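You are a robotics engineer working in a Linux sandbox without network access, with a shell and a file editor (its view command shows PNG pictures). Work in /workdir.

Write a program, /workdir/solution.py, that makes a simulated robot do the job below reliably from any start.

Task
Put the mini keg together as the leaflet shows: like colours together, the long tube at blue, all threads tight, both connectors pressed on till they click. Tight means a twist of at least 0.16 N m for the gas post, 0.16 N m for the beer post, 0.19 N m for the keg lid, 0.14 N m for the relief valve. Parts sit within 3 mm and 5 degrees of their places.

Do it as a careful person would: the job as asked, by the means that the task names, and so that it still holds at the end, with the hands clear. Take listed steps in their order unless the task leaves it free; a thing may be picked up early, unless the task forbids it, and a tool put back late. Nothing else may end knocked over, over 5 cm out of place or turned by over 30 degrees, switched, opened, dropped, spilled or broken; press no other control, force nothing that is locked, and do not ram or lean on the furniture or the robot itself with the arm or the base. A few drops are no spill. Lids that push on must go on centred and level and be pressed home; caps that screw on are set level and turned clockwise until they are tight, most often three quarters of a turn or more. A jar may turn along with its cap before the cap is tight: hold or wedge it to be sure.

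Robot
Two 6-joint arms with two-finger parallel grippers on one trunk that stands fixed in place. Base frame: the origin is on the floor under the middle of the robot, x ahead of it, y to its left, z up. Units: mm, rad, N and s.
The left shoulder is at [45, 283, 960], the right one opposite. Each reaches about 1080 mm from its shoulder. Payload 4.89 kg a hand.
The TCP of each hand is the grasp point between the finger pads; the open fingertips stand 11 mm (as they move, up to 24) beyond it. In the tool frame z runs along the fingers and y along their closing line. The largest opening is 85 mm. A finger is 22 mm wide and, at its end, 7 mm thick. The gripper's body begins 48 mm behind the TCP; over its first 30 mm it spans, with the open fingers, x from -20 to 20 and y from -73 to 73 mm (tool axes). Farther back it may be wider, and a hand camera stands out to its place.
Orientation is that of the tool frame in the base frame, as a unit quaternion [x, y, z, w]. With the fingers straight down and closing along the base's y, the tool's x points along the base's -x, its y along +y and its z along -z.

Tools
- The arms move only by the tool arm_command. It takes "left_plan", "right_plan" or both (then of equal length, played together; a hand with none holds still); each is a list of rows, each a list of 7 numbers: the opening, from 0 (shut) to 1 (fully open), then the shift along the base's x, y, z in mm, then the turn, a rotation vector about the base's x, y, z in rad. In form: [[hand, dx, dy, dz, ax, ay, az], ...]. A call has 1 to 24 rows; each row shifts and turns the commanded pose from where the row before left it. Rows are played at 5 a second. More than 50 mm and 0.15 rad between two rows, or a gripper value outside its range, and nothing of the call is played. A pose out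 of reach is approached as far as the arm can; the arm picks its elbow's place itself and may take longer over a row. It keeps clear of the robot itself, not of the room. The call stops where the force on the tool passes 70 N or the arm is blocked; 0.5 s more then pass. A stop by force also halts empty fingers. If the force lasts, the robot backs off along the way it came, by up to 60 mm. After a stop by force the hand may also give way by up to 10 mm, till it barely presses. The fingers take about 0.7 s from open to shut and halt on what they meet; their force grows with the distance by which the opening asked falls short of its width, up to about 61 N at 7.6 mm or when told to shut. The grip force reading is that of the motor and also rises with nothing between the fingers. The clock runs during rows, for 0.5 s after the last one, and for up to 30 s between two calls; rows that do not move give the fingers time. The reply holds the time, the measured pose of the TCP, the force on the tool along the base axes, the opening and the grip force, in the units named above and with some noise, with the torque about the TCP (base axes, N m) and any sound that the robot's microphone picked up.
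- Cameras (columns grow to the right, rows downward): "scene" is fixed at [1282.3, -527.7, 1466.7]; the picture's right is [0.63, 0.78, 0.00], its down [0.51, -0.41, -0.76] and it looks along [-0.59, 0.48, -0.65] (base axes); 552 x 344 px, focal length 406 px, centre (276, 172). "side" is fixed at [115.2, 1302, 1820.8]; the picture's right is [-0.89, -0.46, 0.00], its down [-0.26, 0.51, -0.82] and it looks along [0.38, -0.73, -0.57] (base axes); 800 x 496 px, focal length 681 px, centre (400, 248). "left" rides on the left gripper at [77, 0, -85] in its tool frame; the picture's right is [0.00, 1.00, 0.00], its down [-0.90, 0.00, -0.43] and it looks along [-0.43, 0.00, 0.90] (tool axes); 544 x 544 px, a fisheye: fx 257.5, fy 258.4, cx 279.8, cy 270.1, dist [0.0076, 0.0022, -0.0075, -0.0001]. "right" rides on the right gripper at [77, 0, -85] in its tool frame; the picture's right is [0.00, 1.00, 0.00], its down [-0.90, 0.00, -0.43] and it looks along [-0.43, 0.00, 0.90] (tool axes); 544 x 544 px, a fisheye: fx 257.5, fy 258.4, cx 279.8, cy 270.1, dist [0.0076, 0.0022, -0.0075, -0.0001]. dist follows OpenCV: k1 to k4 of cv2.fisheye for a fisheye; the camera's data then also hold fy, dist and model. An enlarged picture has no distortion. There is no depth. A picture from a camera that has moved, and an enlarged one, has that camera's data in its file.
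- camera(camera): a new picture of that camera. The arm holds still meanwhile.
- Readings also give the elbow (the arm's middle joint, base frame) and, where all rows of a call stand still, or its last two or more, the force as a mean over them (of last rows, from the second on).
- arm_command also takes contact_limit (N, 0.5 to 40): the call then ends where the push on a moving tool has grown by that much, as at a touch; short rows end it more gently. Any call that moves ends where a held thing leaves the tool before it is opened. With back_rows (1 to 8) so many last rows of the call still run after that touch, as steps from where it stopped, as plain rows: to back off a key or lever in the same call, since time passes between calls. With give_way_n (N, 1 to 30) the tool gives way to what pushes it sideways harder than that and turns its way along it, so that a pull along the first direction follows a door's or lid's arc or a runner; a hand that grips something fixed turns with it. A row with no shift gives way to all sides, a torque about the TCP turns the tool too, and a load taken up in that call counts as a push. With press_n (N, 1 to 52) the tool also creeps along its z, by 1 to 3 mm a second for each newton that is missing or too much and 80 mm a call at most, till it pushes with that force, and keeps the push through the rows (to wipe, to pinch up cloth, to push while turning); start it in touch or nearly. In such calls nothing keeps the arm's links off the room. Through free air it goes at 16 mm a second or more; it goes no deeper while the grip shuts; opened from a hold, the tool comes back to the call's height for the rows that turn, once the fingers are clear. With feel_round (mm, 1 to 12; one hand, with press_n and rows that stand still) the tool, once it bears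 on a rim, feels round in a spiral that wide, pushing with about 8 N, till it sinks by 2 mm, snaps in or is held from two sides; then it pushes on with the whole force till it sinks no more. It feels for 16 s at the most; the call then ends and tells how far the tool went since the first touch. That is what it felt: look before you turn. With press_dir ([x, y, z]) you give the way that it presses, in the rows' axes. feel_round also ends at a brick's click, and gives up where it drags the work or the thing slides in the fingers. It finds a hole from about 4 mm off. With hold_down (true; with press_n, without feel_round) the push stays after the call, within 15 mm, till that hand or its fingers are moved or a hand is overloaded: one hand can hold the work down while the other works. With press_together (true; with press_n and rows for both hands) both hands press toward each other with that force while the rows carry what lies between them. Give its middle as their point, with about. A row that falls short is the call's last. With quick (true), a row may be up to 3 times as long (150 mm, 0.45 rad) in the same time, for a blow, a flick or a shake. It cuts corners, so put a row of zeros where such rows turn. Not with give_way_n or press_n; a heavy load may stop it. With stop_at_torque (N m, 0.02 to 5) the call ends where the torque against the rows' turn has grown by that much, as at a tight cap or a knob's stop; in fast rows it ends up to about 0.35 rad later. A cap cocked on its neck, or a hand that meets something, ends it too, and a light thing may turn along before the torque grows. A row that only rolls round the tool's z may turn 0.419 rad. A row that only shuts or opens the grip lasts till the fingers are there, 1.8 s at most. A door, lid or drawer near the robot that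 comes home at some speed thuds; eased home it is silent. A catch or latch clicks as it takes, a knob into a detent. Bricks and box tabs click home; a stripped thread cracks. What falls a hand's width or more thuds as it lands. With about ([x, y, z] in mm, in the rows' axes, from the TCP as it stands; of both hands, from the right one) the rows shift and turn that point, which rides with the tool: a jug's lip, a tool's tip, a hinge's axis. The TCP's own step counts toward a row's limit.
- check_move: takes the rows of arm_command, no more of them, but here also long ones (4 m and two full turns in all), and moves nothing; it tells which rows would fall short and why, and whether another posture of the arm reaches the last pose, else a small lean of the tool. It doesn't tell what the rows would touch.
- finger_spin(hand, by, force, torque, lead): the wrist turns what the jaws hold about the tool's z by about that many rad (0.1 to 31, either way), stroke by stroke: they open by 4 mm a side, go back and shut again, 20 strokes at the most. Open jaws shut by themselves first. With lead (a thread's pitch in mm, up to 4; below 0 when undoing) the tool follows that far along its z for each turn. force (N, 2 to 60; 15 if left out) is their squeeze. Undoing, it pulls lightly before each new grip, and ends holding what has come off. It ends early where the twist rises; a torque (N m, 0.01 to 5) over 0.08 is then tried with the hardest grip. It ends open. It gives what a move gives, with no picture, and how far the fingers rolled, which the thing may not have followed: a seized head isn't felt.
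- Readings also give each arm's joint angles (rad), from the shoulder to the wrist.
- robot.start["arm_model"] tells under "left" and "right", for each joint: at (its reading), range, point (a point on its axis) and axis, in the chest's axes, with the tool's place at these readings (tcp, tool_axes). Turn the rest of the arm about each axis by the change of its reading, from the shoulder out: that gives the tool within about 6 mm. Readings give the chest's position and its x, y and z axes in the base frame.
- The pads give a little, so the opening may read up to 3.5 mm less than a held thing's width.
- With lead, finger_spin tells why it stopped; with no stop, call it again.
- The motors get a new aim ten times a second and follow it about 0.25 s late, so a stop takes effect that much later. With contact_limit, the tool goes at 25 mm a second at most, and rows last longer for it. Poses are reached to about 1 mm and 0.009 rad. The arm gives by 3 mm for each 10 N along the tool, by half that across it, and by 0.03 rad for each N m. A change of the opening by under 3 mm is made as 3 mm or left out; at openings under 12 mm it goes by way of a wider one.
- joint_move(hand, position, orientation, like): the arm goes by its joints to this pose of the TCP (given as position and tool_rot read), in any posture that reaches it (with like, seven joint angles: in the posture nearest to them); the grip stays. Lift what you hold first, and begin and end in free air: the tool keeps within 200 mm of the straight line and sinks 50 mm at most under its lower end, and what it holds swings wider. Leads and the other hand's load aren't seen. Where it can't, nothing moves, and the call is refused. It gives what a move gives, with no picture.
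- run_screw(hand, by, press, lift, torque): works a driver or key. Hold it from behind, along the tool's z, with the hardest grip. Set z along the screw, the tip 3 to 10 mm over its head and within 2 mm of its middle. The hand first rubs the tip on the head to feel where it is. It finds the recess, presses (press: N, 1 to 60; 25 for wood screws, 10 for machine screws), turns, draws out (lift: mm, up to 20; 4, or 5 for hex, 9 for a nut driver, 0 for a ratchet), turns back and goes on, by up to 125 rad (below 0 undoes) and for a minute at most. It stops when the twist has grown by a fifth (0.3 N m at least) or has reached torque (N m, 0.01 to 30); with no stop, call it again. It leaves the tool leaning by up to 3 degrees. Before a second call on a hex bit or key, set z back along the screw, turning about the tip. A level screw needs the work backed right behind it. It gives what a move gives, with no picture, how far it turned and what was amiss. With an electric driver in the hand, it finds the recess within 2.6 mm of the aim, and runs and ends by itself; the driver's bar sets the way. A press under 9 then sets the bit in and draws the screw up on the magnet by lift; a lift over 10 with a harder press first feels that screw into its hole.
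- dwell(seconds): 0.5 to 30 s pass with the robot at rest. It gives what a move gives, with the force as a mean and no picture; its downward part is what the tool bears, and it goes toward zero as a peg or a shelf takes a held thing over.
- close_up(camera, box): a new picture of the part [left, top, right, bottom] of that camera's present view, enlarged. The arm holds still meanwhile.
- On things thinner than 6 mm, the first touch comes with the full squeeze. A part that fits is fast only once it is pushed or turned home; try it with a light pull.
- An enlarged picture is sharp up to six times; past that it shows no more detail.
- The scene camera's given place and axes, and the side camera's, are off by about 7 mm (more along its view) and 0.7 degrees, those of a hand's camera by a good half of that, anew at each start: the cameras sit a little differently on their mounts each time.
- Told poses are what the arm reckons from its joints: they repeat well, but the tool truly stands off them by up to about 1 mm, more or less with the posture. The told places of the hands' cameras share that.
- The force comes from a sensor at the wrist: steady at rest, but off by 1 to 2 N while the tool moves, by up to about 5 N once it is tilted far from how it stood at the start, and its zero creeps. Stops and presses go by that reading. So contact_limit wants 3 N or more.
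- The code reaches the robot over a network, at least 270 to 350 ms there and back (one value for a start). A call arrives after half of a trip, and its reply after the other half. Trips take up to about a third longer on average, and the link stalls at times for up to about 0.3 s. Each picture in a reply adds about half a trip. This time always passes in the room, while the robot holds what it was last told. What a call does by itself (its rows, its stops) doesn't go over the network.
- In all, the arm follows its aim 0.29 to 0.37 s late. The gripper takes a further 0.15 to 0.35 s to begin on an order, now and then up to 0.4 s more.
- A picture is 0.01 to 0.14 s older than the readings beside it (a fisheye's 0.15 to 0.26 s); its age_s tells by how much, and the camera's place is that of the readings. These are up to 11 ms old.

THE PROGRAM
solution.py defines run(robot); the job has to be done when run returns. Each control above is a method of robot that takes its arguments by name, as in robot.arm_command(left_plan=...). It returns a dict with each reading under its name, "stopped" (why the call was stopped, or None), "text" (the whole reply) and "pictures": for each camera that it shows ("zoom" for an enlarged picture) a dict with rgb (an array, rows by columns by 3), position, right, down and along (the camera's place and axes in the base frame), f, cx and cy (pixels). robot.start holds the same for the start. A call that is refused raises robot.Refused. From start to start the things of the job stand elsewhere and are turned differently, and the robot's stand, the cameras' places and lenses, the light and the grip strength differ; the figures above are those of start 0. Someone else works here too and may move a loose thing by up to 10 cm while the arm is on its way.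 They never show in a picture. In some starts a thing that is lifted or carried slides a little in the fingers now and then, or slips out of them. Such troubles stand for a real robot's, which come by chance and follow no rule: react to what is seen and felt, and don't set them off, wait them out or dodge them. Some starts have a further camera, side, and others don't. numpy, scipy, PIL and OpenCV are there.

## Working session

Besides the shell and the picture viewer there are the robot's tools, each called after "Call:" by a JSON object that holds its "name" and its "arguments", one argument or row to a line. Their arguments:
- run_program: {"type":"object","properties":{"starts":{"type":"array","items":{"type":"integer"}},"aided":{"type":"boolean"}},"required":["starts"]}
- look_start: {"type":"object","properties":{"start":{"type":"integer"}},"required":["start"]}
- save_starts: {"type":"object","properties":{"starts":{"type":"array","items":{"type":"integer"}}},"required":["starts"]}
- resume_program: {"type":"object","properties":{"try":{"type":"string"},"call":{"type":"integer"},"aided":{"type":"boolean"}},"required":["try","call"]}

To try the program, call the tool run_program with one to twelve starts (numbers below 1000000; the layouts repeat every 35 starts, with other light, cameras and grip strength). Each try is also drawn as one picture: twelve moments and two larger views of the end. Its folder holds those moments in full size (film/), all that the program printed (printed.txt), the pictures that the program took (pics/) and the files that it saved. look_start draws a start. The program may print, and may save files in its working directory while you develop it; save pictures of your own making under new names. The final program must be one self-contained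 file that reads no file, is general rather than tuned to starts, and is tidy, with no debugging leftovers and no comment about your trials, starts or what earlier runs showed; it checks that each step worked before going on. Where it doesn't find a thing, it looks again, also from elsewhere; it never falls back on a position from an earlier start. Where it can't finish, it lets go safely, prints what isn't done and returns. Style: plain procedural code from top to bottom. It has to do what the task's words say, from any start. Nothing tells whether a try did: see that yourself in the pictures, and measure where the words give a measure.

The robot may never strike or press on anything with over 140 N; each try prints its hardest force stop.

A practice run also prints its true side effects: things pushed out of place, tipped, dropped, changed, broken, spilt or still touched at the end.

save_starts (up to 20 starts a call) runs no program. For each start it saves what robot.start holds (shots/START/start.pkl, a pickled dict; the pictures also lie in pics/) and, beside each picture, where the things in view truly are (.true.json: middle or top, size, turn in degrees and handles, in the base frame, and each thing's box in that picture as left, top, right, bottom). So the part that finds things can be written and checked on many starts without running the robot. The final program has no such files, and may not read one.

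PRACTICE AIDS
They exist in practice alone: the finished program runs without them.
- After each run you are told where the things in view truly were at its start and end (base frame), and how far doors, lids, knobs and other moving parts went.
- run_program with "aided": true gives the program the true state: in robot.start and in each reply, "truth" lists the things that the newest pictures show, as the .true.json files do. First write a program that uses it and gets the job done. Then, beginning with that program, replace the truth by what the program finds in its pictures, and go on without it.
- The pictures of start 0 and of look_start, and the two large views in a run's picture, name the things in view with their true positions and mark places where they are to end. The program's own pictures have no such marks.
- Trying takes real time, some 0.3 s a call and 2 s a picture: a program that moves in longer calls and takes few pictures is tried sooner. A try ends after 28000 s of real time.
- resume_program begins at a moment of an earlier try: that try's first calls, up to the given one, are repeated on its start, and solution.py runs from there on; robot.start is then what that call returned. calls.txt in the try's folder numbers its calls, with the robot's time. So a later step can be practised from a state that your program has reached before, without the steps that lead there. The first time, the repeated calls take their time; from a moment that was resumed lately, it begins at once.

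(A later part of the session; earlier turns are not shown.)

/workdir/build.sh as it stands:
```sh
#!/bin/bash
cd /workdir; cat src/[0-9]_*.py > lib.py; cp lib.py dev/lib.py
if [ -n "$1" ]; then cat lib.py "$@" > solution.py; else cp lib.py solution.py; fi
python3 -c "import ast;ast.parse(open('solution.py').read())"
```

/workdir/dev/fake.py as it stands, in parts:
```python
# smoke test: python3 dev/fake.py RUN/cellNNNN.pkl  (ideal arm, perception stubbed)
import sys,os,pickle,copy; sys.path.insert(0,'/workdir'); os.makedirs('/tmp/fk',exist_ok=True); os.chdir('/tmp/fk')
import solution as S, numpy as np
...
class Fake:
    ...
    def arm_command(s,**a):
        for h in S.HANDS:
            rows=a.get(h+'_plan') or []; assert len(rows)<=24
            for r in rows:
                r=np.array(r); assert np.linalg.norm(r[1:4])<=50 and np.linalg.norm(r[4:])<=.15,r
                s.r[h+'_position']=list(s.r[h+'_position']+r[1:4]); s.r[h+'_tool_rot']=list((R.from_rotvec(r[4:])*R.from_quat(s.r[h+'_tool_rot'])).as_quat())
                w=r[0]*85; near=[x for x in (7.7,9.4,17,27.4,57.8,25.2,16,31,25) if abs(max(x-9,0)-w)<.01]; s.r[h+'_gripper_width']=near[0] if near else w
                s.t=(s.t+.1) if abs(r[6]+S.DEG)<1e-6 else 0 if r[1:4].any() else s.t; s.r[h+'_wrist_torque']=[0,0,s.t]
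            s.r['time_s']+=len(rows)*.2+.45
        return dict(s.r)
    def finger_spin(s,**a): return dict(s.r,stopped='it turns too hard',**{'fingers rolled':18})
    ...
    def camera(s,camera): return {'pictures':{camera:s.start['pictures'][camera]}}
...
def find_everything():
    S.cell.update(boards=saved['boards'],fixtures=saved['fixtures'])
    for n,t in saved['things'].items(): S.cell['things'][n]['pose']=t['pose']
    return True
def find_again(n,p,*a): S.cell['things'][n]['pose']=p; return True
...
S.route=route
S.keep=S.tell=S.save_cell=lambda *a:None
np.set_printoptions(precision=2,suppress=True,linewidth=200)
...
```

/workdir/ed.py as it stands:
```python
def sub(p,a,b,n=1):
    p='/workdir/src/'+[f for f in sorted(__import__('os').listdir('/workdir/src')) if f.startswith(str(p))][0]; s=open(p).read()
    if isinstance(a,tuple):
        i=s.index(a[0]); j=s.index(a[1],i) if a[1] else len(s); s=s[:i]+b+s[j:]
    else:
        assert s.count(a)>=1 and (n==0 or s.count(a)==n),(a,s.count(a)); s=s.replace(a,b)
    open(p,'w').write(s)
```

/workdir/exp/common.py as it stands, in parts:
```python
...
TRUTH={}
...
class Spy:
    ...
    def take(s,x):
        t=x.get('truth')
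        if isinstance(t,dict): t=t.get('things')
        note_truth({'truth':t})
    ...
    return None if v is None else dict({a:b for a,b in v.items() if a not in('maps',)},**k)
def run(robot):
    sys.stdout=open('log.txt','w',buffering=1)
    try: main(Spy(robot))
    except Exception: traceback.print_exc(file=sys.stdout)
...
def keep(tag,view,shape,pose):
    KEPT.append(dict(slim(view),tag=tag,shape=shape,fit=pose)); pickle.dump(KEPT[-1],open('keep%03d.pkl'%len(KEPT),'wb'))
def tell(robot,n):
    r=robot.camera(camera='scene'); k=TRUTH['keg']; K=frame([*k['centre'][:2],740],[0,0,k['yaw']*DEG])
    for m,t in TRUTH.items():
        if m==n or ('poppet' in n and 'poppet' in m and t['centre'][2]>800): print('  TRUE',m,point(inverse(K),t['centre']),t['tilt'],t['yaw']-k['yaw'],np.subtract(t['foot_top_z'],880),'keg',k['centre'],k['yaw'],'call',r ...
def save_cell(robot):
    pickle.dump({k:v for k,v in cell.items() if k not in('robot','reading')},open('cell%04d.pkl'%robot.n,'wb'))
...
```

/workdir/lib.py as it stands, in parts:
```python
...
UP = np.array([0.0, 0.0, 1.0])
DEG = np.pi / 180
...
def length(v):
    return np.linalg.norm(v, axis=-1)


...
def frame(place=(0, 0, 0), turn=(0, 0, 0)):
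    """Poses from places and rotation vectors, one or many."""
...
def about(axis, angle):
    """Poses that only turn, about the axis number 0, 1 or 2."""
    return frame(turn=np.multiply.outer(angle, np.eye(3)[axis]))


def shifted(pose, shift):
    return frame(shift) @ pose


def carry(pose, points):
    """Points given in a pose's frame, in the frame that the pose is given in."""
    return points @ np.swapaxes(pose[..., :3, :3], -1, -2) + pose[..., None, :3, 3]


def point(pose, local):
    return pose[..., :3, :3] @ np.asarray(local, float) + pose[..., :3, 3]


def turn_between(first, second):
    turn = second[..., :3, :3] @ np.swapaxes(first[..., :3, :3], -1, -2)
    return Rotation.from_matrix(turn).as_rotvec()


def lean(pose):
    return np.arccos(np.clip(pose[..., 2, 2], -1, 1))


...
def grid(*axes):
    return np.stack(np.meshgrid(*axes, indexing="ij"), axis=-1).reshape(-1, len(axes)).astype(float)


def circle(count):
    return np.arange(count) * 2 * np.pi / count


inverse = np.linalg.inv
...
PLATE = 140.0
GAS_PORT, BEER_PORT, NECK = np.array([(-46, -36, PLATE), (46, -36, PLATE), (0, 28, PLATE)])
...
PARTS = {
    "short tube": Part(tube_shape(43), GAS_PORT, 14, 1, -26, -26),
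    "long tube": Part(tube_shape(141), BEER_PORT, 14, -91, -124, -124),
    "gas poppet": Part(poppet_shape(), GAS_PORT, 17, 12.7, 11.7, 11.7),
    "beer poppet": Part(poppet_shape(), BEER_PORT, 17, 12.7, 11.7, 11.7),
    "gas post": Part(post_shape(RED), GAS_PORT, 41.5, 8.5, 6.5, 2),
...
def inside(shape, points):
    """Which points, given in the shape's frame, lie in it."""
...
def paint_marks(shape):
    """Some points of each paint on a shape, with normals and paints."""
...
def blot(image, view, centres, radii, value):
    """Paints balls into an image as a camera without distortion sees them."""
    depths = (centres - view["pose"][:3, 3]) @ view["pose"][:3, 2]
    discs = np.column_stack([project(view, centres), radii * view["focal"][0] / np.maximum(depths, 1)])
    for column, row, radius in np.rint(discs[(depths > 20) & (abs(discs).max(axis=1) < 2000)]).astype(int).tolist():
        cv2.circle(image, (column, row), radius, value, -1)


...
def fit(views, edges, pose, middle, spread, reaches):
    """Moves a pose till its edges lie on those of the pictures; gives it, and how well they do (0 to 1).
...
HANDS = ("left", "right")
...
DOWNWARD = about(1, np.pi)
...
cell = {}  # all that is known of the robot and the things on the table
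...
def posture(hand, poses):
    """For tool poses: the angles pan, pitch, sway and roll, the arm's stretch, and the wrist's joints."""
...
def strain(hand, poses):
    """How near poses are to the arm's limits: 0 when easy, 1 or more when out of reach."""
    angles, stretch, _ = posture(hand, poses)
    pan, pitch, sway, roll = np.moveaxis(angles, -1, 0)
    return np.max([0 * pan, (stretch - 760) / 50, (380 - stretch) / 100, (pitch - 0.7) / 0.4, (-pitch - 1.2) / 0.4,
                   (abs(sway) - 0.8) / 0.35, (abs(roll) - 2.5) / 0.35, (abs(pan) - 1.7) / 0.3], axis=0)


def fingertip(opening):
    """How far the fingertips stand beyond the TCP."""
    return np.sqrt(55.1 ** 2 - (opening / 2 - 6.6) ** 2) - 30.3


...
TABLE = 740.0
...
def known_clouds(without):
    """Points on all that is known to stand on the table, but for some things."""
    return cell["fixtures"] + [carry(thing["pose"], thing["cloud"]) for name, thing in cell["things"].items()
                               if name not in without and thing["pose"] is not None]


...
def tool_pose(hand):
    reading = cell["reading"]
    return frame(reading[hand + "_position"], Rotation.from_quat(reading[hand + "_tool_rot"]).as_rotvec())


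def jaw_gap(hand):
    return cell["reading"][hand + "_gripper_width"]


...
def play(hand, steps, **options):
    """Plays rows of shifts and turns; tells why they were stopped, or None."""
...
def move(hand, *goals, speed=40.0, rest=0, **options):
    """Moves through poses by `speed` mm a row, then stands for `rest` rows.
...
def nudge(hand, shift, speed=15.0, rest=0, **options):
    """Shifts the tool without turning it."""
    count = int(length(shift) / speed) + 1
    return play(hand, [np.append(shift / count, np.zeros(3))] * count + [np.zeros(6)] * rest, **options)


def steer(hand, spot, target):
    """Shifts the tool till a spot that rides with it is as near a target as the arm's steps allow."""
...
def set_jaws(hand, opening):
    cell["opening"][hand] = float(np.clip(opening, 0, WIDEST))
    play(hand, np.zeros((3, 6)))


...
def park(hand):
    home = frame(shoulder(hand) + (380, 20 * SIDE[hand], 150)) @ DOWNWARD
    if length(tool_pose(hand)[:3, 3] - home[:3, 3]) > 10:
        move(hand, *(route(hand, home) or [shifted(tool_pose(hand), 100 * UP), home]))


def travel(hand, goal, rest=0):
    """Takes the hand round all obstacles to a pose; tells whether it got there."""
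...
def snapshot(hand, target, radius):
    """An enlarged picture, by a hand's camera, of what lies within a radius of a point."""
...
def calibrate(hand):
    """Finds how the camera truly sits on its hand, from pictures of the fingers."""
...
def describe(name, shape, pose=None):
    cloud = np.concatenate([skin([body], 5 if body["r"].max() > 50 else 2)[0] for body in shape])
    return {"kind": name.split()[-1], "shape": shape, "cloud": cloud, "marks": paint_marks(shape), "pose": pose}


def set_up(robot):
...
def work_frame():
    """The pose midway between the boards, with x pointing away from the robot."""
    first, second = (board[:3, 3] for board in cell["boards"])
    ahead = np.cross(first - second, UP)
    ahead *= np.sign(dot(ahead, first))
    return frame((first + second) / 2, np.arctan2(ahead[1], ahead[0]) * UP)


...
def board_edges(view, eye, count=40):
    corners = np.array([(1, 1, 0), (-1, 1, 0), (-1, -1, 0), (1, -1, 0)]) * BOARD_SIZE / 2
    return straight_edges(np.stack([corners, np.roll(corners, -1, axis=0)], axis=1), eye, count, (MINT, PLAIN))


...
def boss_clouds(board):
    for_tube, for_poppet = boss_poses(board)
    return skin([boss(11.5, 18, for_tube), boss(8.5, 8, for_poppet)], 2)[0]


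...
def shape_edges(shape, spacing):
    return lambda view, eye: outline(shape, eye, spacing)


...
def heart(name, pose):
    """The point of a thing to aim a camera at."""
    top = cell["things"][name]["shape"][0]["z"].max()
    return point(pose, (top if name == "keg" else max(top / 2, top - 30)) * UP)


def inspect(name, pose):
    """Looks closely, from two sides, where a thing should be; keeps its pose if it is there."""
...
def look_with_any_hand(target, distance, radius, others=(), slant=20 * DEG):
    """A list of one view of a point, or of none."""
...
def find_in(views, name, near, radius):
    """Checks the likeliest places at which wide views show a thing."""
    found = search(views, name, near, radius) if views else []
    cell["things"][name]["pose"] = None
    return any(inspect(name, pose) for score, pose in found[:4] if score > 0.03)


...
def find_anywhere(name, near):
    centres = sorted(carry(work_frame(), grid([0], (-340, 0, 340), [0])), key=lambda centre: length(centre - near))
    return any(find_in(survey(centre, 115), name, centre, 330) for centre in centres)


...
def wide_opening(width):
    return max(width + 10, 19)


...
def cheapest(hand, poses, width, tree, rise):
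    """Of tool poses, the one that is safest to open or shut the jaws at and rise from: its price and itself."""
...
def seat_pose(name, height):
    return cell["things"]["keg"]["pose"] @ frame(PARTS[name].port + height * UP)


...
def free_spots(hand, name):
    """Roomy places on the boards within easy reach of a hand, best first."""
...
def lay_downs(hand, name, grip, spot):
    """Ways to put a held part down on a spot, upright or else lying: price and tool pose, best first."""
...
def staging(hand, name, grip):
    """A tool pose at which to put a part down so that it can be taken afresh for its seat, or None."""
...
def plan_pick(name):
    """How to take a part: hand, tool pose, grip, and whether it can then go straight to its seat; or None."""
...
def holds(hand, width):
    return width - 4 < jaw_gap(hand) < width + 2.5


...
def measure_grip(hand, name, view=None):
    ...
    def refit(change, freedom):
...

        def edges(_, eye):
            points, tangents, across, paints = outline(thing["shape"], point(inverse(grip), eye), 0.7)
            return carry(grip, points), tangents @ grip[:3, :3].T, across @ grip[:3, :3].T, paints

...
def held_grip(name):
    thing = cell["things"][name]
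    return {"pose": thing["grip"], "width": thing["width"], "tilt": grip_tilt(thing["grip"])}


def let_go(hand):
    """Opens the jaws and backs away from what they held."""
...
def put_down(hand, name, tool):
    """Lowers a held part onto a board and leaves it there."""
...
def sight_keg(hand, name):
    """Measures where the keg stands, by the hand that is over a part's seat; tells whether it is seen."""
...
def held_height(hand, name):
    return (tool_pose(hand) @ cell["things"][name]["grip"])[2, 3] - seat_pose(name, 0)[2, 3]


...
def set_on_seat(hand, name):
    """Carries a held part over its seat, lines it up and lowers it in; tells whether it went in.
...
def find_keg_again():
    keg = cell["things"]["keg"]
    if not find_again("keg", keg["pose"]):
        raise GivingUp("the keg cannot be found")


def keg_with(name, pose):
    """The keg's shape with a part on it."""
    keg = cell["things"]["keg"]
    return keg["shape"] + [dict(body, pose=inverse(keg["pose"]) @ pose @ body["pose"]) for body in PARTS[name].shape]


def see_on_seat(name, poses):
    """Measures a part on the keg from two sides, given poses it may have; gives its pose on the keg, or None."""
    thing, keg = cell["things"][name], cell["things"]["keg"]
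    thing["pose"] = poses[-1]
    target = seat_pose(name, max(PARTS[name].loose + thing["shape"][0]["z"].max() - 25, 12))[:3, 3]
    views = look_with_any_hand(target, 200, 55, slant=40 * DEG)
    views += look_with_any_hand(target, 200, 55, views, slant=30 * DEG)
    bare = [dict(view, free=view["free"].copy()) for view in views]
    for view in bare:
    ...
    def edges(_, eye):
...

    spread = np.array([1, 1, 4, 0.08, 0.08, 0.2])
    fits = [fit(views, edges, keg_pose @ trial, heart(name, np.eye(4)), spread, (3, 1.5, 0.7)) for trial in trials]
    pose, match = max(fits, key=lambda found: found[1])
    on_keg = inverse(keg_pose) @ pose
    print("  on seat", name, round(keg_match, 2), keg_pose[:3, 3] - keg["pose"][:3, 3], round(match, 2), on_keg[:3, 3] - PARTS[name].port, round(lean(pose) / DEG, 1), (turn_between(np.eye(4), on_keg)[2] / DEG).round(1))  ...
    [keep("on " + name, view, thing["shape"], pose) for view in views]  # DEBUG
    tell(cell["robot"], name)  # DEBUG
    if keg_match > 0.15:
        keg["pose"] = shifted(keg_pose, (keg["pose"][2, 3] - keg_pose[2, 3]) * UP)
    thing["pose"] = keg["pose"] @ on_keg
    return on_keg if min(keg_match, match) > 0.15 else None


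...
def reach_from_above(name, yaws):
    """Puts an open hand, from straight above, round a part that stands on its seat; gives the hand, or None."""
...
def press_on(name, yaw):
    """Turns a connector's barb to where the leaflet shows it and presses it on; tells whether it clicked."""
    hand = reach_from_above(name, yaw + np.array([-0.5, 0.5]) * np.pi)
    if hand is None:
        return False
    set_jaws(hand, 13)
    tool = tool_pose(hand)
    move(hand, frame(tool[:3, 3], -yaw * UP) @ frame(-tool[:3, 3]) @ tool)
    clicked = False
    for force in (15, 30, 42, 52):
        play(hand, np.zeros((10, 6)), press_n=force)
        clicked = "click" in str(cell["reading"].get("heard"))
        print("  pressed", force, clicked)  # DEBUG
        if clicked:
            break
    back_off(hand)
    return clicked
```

```bash
cd /workdir
cat > /tmp/e.py <<'E'
import sys; sys.path.insert(0,'/workdir')
from ed import sub
sub(1,'NECK, 14, 10, 7, 2)','NECK, 14, 9, 6.7, 1)')
sub(1,'NECK, 32, 28, 26, 22)','NECK, 31, 27, 25, 21)')
sub(1,'45, 36, 30, 24)','45, 39.5, 36.5, 24)',2)
sub(3,'''cell = {}  # all that is known of the robot and the things on the table
''','''cell = {}  # all that is known of the robot and the things on the table


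class GivingUp(Exception):
    """The job cannot be finished; the message tells why."""
''')
sub(3,"things=things, held=None,","things=things, held=None, drawn=np.zeros(3),")
sub(3,'"marks": paint_marks(shape), "pose": pose}','"marks": paint_marks(shape),\n            "pose": pose, "failed": []}')
sub(4,'''def leaflet_cloud(''','''def surroundings_cloud():
    """Points on a bank at either end of the work area, beyond which other furniture may stand."""
    profile = np.array([(570, z) for z in range(0, 120, 12)] + [(y, 120 + max(y - 750, 0)) for y in range(570, 950, 12)])
    return carry(work_frame(), np.array([(x, side * y, z) for x in range(-500, 500, 15) for side in (-1, 1) for y, z in profile]))


def leaflet_cloud(''')
sub(4,'''[leaflet_cloud([]), carry(work_frame(), grid(*[np.arange(-200, 201, 20)] * 2, [150]))]''','''[surroundings_cloud(), leaflet_cloud([]), carry(work_frame(), grid(*[np.arange(-200, 201, 20)] * 2, [150]))]''')
sub(4,'''    cell["fixtures"] = [boss_clouds(''','''    cell["fixtures"][1:] = [boss_clouds(''')
sub(4,'''    for cloud in known_clouds([name]):
        blot(unknown''','''    for cloud in known_clouds([name])[1:]:
        blot(unknown''')
sub(4,'''            if length((spot - near)[:2]) > radius:''','''            if length((spot - near)[:2]) > radius or abs(point(inverse(work_frame()), spot)[1]) > 560:''')
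sub(4,("def find_again(","def find_anywhere"),'''def find_again(name, pose):
    """Finds a thing where it was last, else near there, else anywhere on the table."""
    return inspect(name, pose) or find_near(name, heart(name, pose))


def find_near(name, near):
    views = look_with_any_hand(near, 340, 165, slant=12 * DEG)
    return find_in(views + look_with_any_hand(near, 340, 165, views), name, near, 200) or find_anywhere(name, near)


''')
sub(5,'''            found.append((price + grip["price"] + 0.3''','''            price += 2.5 * cell["things"][name]["failed"].count((hand, grip["tilt"]))
            found.append((price + grip["price"] + 0.3''')
sub(5,"others = np.concatenate(known_clouds([name]))","others = np.concatenate(known_clouds([name])[1:])")
sub(6,("def put_down(",None),'''def put_down(hand, name):
    """Leaves a held part on a board, if it can in such a way that the next grip will suit its seat."""
    grip = held_grip(name)
    anyhow = (tool for spot in free_spots(hand, name) for _, tool in lay_downs(hand, name, grip, spot)[:2])
    for tool in itertools.chain([staging(hand, name, grip)], anyhow):
        if tool is not None and travel(hand, shifted(tool, 30 * UP)):
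            if not nudge(hand, -26 * UP, speed=4, contact_limit=5):
                nudge(hand, -8 * UP, speed=0.7, contact_limit=3)
            let_go(hand)
        if not cell["held"] or not holds(hand, grip["width"]):
            return
    raise GivingUp(f"there is no place to put the {name} down")


def slide_keg(shift):
    """Takes the keg by its neck, or by the lid once that is on, and slides it along the table."""
    keg = cell["things"]["keg"]
    width, tips = (57.8, 7) if inside(keg["shape"], NECK + 18 * UP) else (50, 5.5)
    turns = grid(circle(24), np.array([0, 15]) * DEG)
    tools = keg["pose"] @ frame(NECK + tips * UP) @ about(2, turns[:, 0]) @ DOWNWARD @ about(1, turns[:, 1]) @ frame(-fingertip(width) * UP)
    beside_neck = carry(keg["pose"], keg["cloud"][length((keg["cloud"] - NECK)[:, :2]) > width / 2 + 1])
    options = []
    for hand in HANDS:
        tree = cKDTree(np.concatenate(known_clouds(["keg"]) + [beside_neck]))
        reachable = tools[strain(hand, shifted(tools, shift + 55 * UP)) < 1]
        if len(reachable):
            options.append((*cheapest(hand, reachable, width, tree, 55), hand))
    price, tool, hand = min(options, key=lambda option: option[0], default=(np.inf, None, None))
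    print("  slide keg", shift, price, hand)  # DEBUG
    if price == np.inf:
        return
    set_jaws(hand, wide_opening(width))
    if not travel(hand, shifted(tool, 55 * UP), rest=2):
        return
    if sight_keg(hand, NECK, keg["shape"]) and not nudge(hand, -55 * UP, speed=5, contact_limit=6):
        set_jaws(hand, width - 9)
        if holds(hand, width):
            start = tool_pose(hand)
            nudge(hand, shift, speed=4, contact_limit=25)
            gone = (tool_pose(hand)[:3, 3] - start[:3, 3]) * (1, 1, 0)
            keg["pose"] = shifted(keg["pose"], gone)
            cell["drawn"] += gone
    back_off(hand)
    find_keg_again()
    tell(cell["robot"], "keg")  # DEBUG


def back_off(hand):
    set_jaws(hand, jaw_gap(hand) + 10)
    nudge(hand, 55 * UP, speed=10)


def keg_strain(shifts):
    """For shifts of the keg, how hard its farthest port would be to reach from straight above."""
    over_ports = carry(cell["things"]["keg"]["pose"], np.array([GAS_PORT + 112 * UP, BEER_PORT + 112 * UP, NECK + 90 * UP]))
    tools = frame(over_ports + shifts[:, None]) @ DOWNWARD
    return np.min([strain(hand, tools) for hand in HANDS], axis=0).max(axis=1)


def draw_keg_near():
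    """Slides the keg, no farther than needed, to where all its ports can be reached from above."""
    for _ in range(3):
        if keg_strain(np.zeros((1, 3))) < 0.9:
            return
        centre = cell["things"]["keg"]["pose"][:3, 3]
        shifts = grid(*[np.arange(-200, 201, 5)] * 2, [0])
        others = np.concatenate(known_clouds(["keg"]) + [carry(board, board_edges(None, UP)[0]) for board in cell["boards"]])
        room = cKDTree(others[:, :2]).query(centre[:2] + np.multiply.outer((0.4, 0.7, 1), shifts[:, :2]))[0].min(axis=0) - 87
        prices = length(shifts) + 2 * np.maximum(60 - room, 0) + 1000 * (np.maximum(keg_strain(shifts) - 0.7, 0) + (room < 8))
        slide_keg(shifts[prices.argmin()])
''')
sub(7,("def sight_keg","def held_height"),'''def sight_keg(hand, spot, shape):
    """Measures where the keg stands, by the hand that is over a spot of it; tells whether it is seen."""
    keg = cell["things"]["keg"]
    views = [snapshot(hand, point(keg["pose"], spot), 40), snapshot(hand, heart("keg", keg["pose"]), 80)]
    spread = np.array([3, 3, 0.15, 1e-4, 1e-4, 0.03])
    pose, match = fit(views, shape_edges(shape, 1.2), keg["pose"], spot, spread, (4, 2, 1, 0.6))
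    print("  keg", round(match, 2), point(pose, spot) - point(keg["pose"], spot))  # DEBUG
    [keep("seat", view, shape, pose) for view in views]  # DEBUG
    if match > 0.15:
        keg["pose"] = pose
    return match > 0.15


''')
sub(7,"    seen = sight_keg(hand, name)\n","""    seen = sight_keg(hand, part.port + min(part.mouth, 28) * UP, cell["things"]["keg"]["shape"])\n""")
sub(7,'''        height = held_height(hand, name)
        print("  lowered"''','''        if thing["kind"] not in ("tube", "poppet") and held_height(hand, name) > part.safe + 1.5:
            play(hand, np.zeros((2, 6)), press_n=5, press_dir=[0, 0, -1], feel_round=2.5)
        height = held_height(hand, name)
        print("  lowered"''')
sub(8,("def reach_from_above",None),'''def reach_from_above(name, opening, tips, yaws, turn=0.0):
    """Brings a hand straight down round a part on its seat, till the fingertips are so far over the part's lower end.

    Of the yaws, it takes the one that leaves the wrist most room for a turn. Gives the hand, or None.
    """
    thing, part = cell["things"][name], PARTS[name]
    height = thing["pose"][2, 3] - seat_pose(name, 0)[2, 3]
    top = thing["shape"][0]["z"].max()
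    tools = seat_pose(name, height + top + 10 + fingertip(opening)) @ about(2, yaws) @ DOWNWARD
    middle = frame(tools[0, :3, 3]) @ DOWNWARD
    hand = min(HANDS, key=lambda side: strain(side, middle) + 1e-4 * length(middle[:3, 3] - tool_pose(side)[:3, 3]))
    rolls = abs(posture(hand, np.stack([tools, tools @ about(2, -turn)]))[0][..., 3])
    cell["opening"][hand] = opening
    if not travel(hand, tools[np.argmin(np.maximum(rolls[0] + 0.2, rolls[1]))], rest=2):
        return None
    if not sight_keg(hand, part.port + (height + top / 2) * UP, keg_with(name, thing["pose"])):
        return None
    steer(hand, fingertip(opening) * UP, seat_pose(name, height + top + 6)[:3, 3])
    sinking = fingertip(max(opening - 14, 0)) - fingertip(opening)
    if nudge(hand, (tips + sinking - top - 6) * UP, speed=4, contact_limit=6):
        back_off(hand)
        return None
    return hand


def push_home(name):
    """Pushes a tube that sticks in its port down with the shut fingers."""
    hand = reach_from_above(name, 0, cell["things"][name]["shape"][0]["z"].max() + 3, circle(12))
    if hand:
        nudge(hand, -40 * UP, speed=2, contact_limit=5)
        play(hand, np.zeros((10, 6)), press_n=25)
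        back_off(hand)


def twist(hand):
    """The torque, in N m, with which something resists a clockwise turn of the tool."""
    return cell["reading"][hand + "_wrist_torque"][2]


def screw_down(name, loose):
    """Tightens a part, after running it down its thread if it is loose; tells whether the twist was reached.

    While it tightens, the hand also presses the keg onto the table, so that it cannot turn along.
    """
    width, tips, lead, tight = THREADS[cell["things"][name]["kind"]]
    hand = reach_from_above(name, width + 14, tips, circle(12))
    if hand is None:
        return False
    if loose:
        cell["reading"] = cell["robot"].finger_spin(hand=hand, by=25, lead=lead)
        cell["aim"][hand] = tool_pose(hand)
        tell(cell["robot"], name)  # DEBUG
    tool = tool_pose(hand)
    move(hand, tool @ about(2, -1 - posture(hand, tool)[0][3]), rest=2)
    idle, degrees, rising = twist(hand), 1, False
    set_jaws(hand, width - 12)
    play(hand, np.zeros((8, 6)), press_n=10, hold_down=True)
    for count in range(36):
        steps = [np.append(np.zeros(3), -DEG * UP)] * degrees + [np.zeros(6)]
        stopped = play(hand, steps, **({"stop_at_torque": 1.5 * tight} if degrees > 1 else {}))
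        reached = twist(hand) - idle
        if reached > 1.6 * tight or posture(hand, tool_pose(hand))[0][3] > 2.7:
            break
        if stopped:
            play(hand, np.zeros((8, 6)), press_n=10, hold_down=True)
        rising = rising or stopped or reached > tight
        degrees = 1 if rising or count < 2 else 8
    print("  twist", name, round(reached, 2), count)  # DEBUG
    cell["aim"][hand] = tool_pose(hand)
    back_off(hand)
    return reached > 1.3 * tight


def press_on(name, yaw):
    """Turns a connector's barb to where the leaflet shows it and presses it on; tells whether it clicked."""
    hand = reach_from_above(name, 39, 15.5, yaw + np.array([-0.5, 0.5]) * np.pi, -yaw)
    if hand is None:
        return False
    set_jaws(hand, 13)
    tool = tool_pose(hand)
    turned = frame(tool[:3, 3], -yaw * UP) @ frame(-tool[:3, 3]) @ tool
    move(hand, turned, rest=1)
    clicked = False
    for force in (15, 30, 42, 52):
        if clicked or length(turn_between(tool_pose(hand), turned)) > 2.5 * DEG:
            break
        play(hand, np.zeros((12, 6)), press_n=force)
        clicked = "click" in str(cell["reading"].get("heard"))
        print("  pressed", force, clicked)  # DEBUG
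    back_off(hand)
    return clicked
''')
sub(8,("# For a grip from above","def reach_from_above"),'''# A threaded part's width, the height of the fingertips on it, its lead, and the twist in N m that counts as tight.
THREADS = {"post": (27.4, 3.5, 1.5, 0.16), "lid": (57.8, 5, 2.0, 0.19), "valve": (25.2, 12, 1.25, 0.14)}


''')
E
python3 /tmp/e.py && cat > src/9_run.py <<'E'


# ---------------------------------------------------------------- the job

def locate(name):
    """Makes sure of where a loose part lies."""
    thing = cell["things"][name]
    if thing["pose"] is not None:
        found = find_again(name, thing["pose"])
    else:
        found = find_near(name, thing.get("lost at", work_frame()[:3, 3]))
    if not found:
        raise GivingUp(f"the {name} cannot be found")


def pick_up(name):
    """Takes a part whose pose is known; tells whether it is then held in a way that suits its seat."""
    plan = plan_pick(name)
    if plan is None:
        raise GivingUp(f"the {name} lies where no hand can grip it")
    hand, tool, grip, suits = plan
    print("  plan", hand, round(grip["tilt"] / DEG), grip["width"], round(grip["price"], 1), suits)  # DEBUG
    if take(hand, name, tool, grip):
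        return suits
    print("  TAKE FAILED")  # DEBUG
    cell["things"][name]["failed"].append((hand, grip["tilt"]))
    return False


def deliver(name, located):
    """Brings a part from where it lies onto its seat and lets go of it there."""
    thing = cell["things"][name]
    for attempt in range(9):
        print(name, cell["robot"].n, cell["reading"]["time_s"])  # DEBUG
        if attempt or not located:
            locate(name)
        tries = 2 * pick_up(name)
        if not cell["held"]:
            continue
        hand = cell["holder"]
        for _ in range(tries):
            if holds(hand, thing["width"]) and set_on_seat(hand, name):
                let_go(hand)
                return
            print("  SET FAILED")  # DEBUG
        if holds(hand, thing["width"]):
            put_down(hand, name)
        if cell["held"]:
            print("  DROPPED")  # DEBUG
            thing["lost at"] = np.append(heart(name, tool_pose(hand) @ thing["grip"])[:2], TABLE)
            cell["held"] = None
    raise GivingUp(f"the {name} could not be set on its seat")


def check_seat(name, heights):
    """Looks for a part on its seat at some heights; gives its height, its offset, its lean and its yaw, or None."""
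    keg = cell["things"]["keg"]
    yaw = turn_between(keg["pose"], cell["things"][name]["pose"])[2]
    trials = frame(PARTS[name].port + np.outer(heights, UP), yaw * UP)
    pose = see_on_seat(name, trials)
    if pose is None:
        return None
    return pose[2, 3] - PLATE, length((heart(name, pose) - PARTS[name].port)[:2]), lean(pose), turn_between(np.eye(4), pose)[2]


def set_part(name):
    """Gets a part to rest squarely on its seat; gives its height and its yaw."""
    part, seen = PARTS[name], None
    for _ in range(4):
        draw_keg_near()
        deliver(name, located=seen is not None)
        released = cell["things"][name]["pose"][2, 3] - seat_pose(name, 0)[2, 3]
        seen = check_seat(name, np.arange(part.loose, max(released, part.loose + 3) + 1, 3))
        if seen and seen[0] < part.safe + 1.5 and seen[1] < 3.5 and seen[2] < 9 * DEG:
            return seen[0], seen[3]
        print("  NOT SEATED")  # DEBUG
        if not seen:
            cell["things"][name].update({"pose": None, "lost at": seat_pose(name, -PLATE)[:3, 3]})
    raise GivingUp(f"the {name} does not stay on its seat")


def fasten(name, height, yaw):
    """Screws, presses or pushes a part home, and sees that it is there."""
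    thing, part = cell["things"][name], PARTS[name]
    fast, tilt = thing["kind"] in ("tube", "poppet"), 0
    for attempt in range(6):
        if fast and height < part.home + 1.8 and tilt < 4 * DEG and (thing["kind"] != "connector" or abs(yaw) < 3.5 * DEG):
            return
        if attempt == 5:
            raise GivingUp(f"the {name} could not be brought home")
        if thing["kind"] in THREADS:
            fast = screw_down(name, loose=height > part.home + 1.8)
        elif thing["kind"] == "connector":
            fast = press_on(name, yaw) or fast
        else:
            push_home(name)
        seen = check_seat(name, np.arange(part.home, max(height, part.home + 3) + 1, 3))
        if not seen:
            raise GivingUp(f"the {name} is no longer seen on its seat")
        height, _, tilt, yaw = seen


def assemble(remaining):
    """Fits the parts in the leaflet's order, striking each off the list once it is home."""
    for hand in HANDS:
        park(hand)
        if not calibrate(hand):
            nudge(hand, np.array([60.0, 0, 0]))
            calibrate(hand)
    if not find_everything():
        raise GivingUp("the keg and the boards cannot be found")
    save_cell(cell["robot"])  # DEBUG
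    while remaining:
        name, things = remaining[0], cell["things"]
        fasten(name, *set_part(name))
        things["keg"] = describe("keg", keg_with(name, seat_pose(name, PARTS[name].home)), things["keg"]["pose"])
        things[name]["pose"] = None
        remaining.pop(0)
        print("DONE", name)  # DEBUG
        save_cell(cell["robot"])  # DEBUG
    for _ in range(3):
        if length(cell["drawn"]) > 30:
            slide_keg(-cell["drawn"])


def clear_hands():
    """Puts down what is still held and takes both hands away."""
    if cell["held"]:
        try:
            put_down(cell["holder"], cell["held"])
        except GivingUp:
            nudge(cell["holder"], -400 * UP, speed=5, contact_limit=4)
            let_go(cell["holder"])
    cell["held"] = None
    for hand in HANDS:
        park(hand)


def run(robot):
    set_up(robot)
    remaining = list(PARTS)
    remaining = choose(remaining)  # DEBUG
    try:
        assemble(remaining)
        print("The keg is put together.")
    except (GivingUp, robot.Refused) as trouble:
        print(f"Stopped: {trouble}. Not done: {', '.join(remaining) or 'sliding the keg back'}.")
    clear_hands()
E
cat > /tmp/e.py <<'E'
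import sys; sys.path.insert(0,'/workdir')
from ed import sub
sub(7,("def see_on_seat","    def edges(_, eye)"),'''def see_on_seat(name, trials):
    """Measures a part on the keg from two sides; gives its pose, or None. All poses are in the keg's frame."""
    thing, keg = cell["things"][name], cell["things"]["keg"]
    for _ in range(3):
        thing["pose"] = keg["pose"] @ trials[-1]
        target = seat_pose(name, max(PARTS[name].loose + thing["shape"][0]["z"].max() - 25, 12))[:3, 3]
        views = look_with_any_hand(target, 200, 55, slant=40 * DEG)
        views += look_with_any_hand(target, 200, 55, views, slant=30 * DEG)
        bare = [dict(view, free=view["free"].copy()) for view in views]
        for view in bare:
            cloud = carry(trials[0], thing["cloud"])
            blot(view["free"], view, carry(keg["pose"], cloud[cloud[:, 2] > PLATE]), 2, 0)
        spread = np.array([3, 3, 1, 1e-4, 1e-4, 0.03])
        keg_pose, keg_match = fit(bare, shape_edges(keg["shape"], 1.2), keg["pose"], PARTS[name].port, spread, (6, 3, 1.2, 0.6))
        if keg_match > 0.2:
            break
        print("  KEG LOST", round(keg_match, 2))  # DEBUG
        find_keg_again()

''')
sub(7,'''    if keg_match > 0.15:
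        keg["pose"] = shifted(keg_pose, (keg["pose"][2, 3] - keg_pose[2, 3]) * UP)
    thing["pose"] = keg["pose"] @ on_keg
    return on_keg if min(keg_match, match) > 0.15 else None''','''    keg["pose"] = shifted(keg_pose, (keg["pose"][2, 3] - keg_pose[2, 3]) * UP)
    thing["pose"] = keg["pose"] @ on_keg
    return on_keg if match > 0.16 else None''')
sub(8,'''    clicked = False
''','''    cell["things"][name]["pose"] = tool_pose(hand) @ inverse(tool) @ cell["things"][name]["pose"]
    clicked = False
''')
s=open('/workdir/exp/common.py').read()
s=s.replace("def run(robot):","main=run\ndef choose(r): return r\ndef run(robot):")
s=s.replace("    r=robot.camera(camera='scene'); k=","    if not TRUTH: return\n    r=robot.camera(camera='scene'); k=").replace("t['centre'][2]>800)","t['centre'][2]>800 and length(point(inverse(K),t['centre'])-PARTS[n].port)<60)")
open('/workdir/exp/common.py','w').write(s)
E
python3 /tmp/e.py; cat > exp/e1.py <<'E'
def choose(r):
    k=tuple(int(x) for x in TRUTH['keg']['centre'][:2]); print(k)
    return {(779,29):['lid','valve'],(812,-16):['gas post','gas connector'],(803,40):['beer post','beer connector'],(852,-36):['lid','valve']}.get(k,r)
E
./build.sh exp/common.py exp/e1.py; sed -i 's/for x in (7.7,/for x in (50,7.7,/; s/^S.keep=S.tell/_s=S.screw_down\ndef see(n,tr,_o=S.see_on_seat): return _o(n,tr[:1])\nS.see_on_seat=see\nS.keep=S.tell/' dev/fake.py; export OMP_NUM_THREADS=1; python3 dev/fake.py 012_start6/cell0086.pkl 2>&1 | grep -v -E "in hand|  keg |gripped|on seat|lowered|setting" | cut -c1-150 | tr '\n' ';'
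```

```text
(0, 0);  slide keg [-20.  -5.   0.] 0.943042974983688 left;short tube 11 20.099999999999994;  plan left 55 7.7 2.3 True;DONE short tube;long tube 34 58.60000000000002;  plan right 62 7.7 0.6 True;DONE long tube;gas poppet 59 114.50000000000007;  plan left 62 9.4 0.7 True;DONE gas poppet;beer poppet 82 159.59999999999997;  plan right 62 9.4 0.7 True;DONE beer poppet;gas post 105 204.6999999999998;  plan left 70 27.4 0.7 True;  twist gas post 0.3 2;DONE gas post;beer post 147 288.19999999999965;  plan right 62 27.4 0.6 True;  twist beer post 0.3 2;DONE beer post;lid 189 366.6999999999994;  plan left 0 57.8 0.7 False;lid 202 395.2999999999994;  plan left 0 57.8 0.7 True;  twist lid 0.4 3;DONE lid;valve 242 460.79999999999916;  plan right 62 25.2 0.8 True;  twist valve 0.3 2;DONE valve;gas connector 284 535.4999999999994;  plan left 55 31 0.6 True;  pressed 15 True;DONE gas connector;beer connector 320 603.3000000000005;  plan right 45 31 0.6 True;  pressed 15 True;DONE beer connector;The keg is put together.;sim time 680.0000000000015;
```

```bash
cd /workdir && ls && wc -l src/*.py exp/*.py
```

```text
build.sh
dev
ed.py
exp
kept.py
lg.sh
lib.py
mont.py
pics
runs
shots
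solution.py
src
start0
summ.py
summ2.py
  261 src/1_base.py
  149 src/2_fit.py
  336 src/3_robot.py
  384 src/4_find.py
  155 src/5_plan.py
  188 src/6_handle.py
  127 src/7_seat.py
  100 src/8_fasten.py
  148 src/9_run.py
   27 exp/collect.py
   60 exp/common.py
    3 exp/e1.py
   18 exp/e2.py
   12 exp/e3.py
   20 exp/e4.py
 1988 total
```

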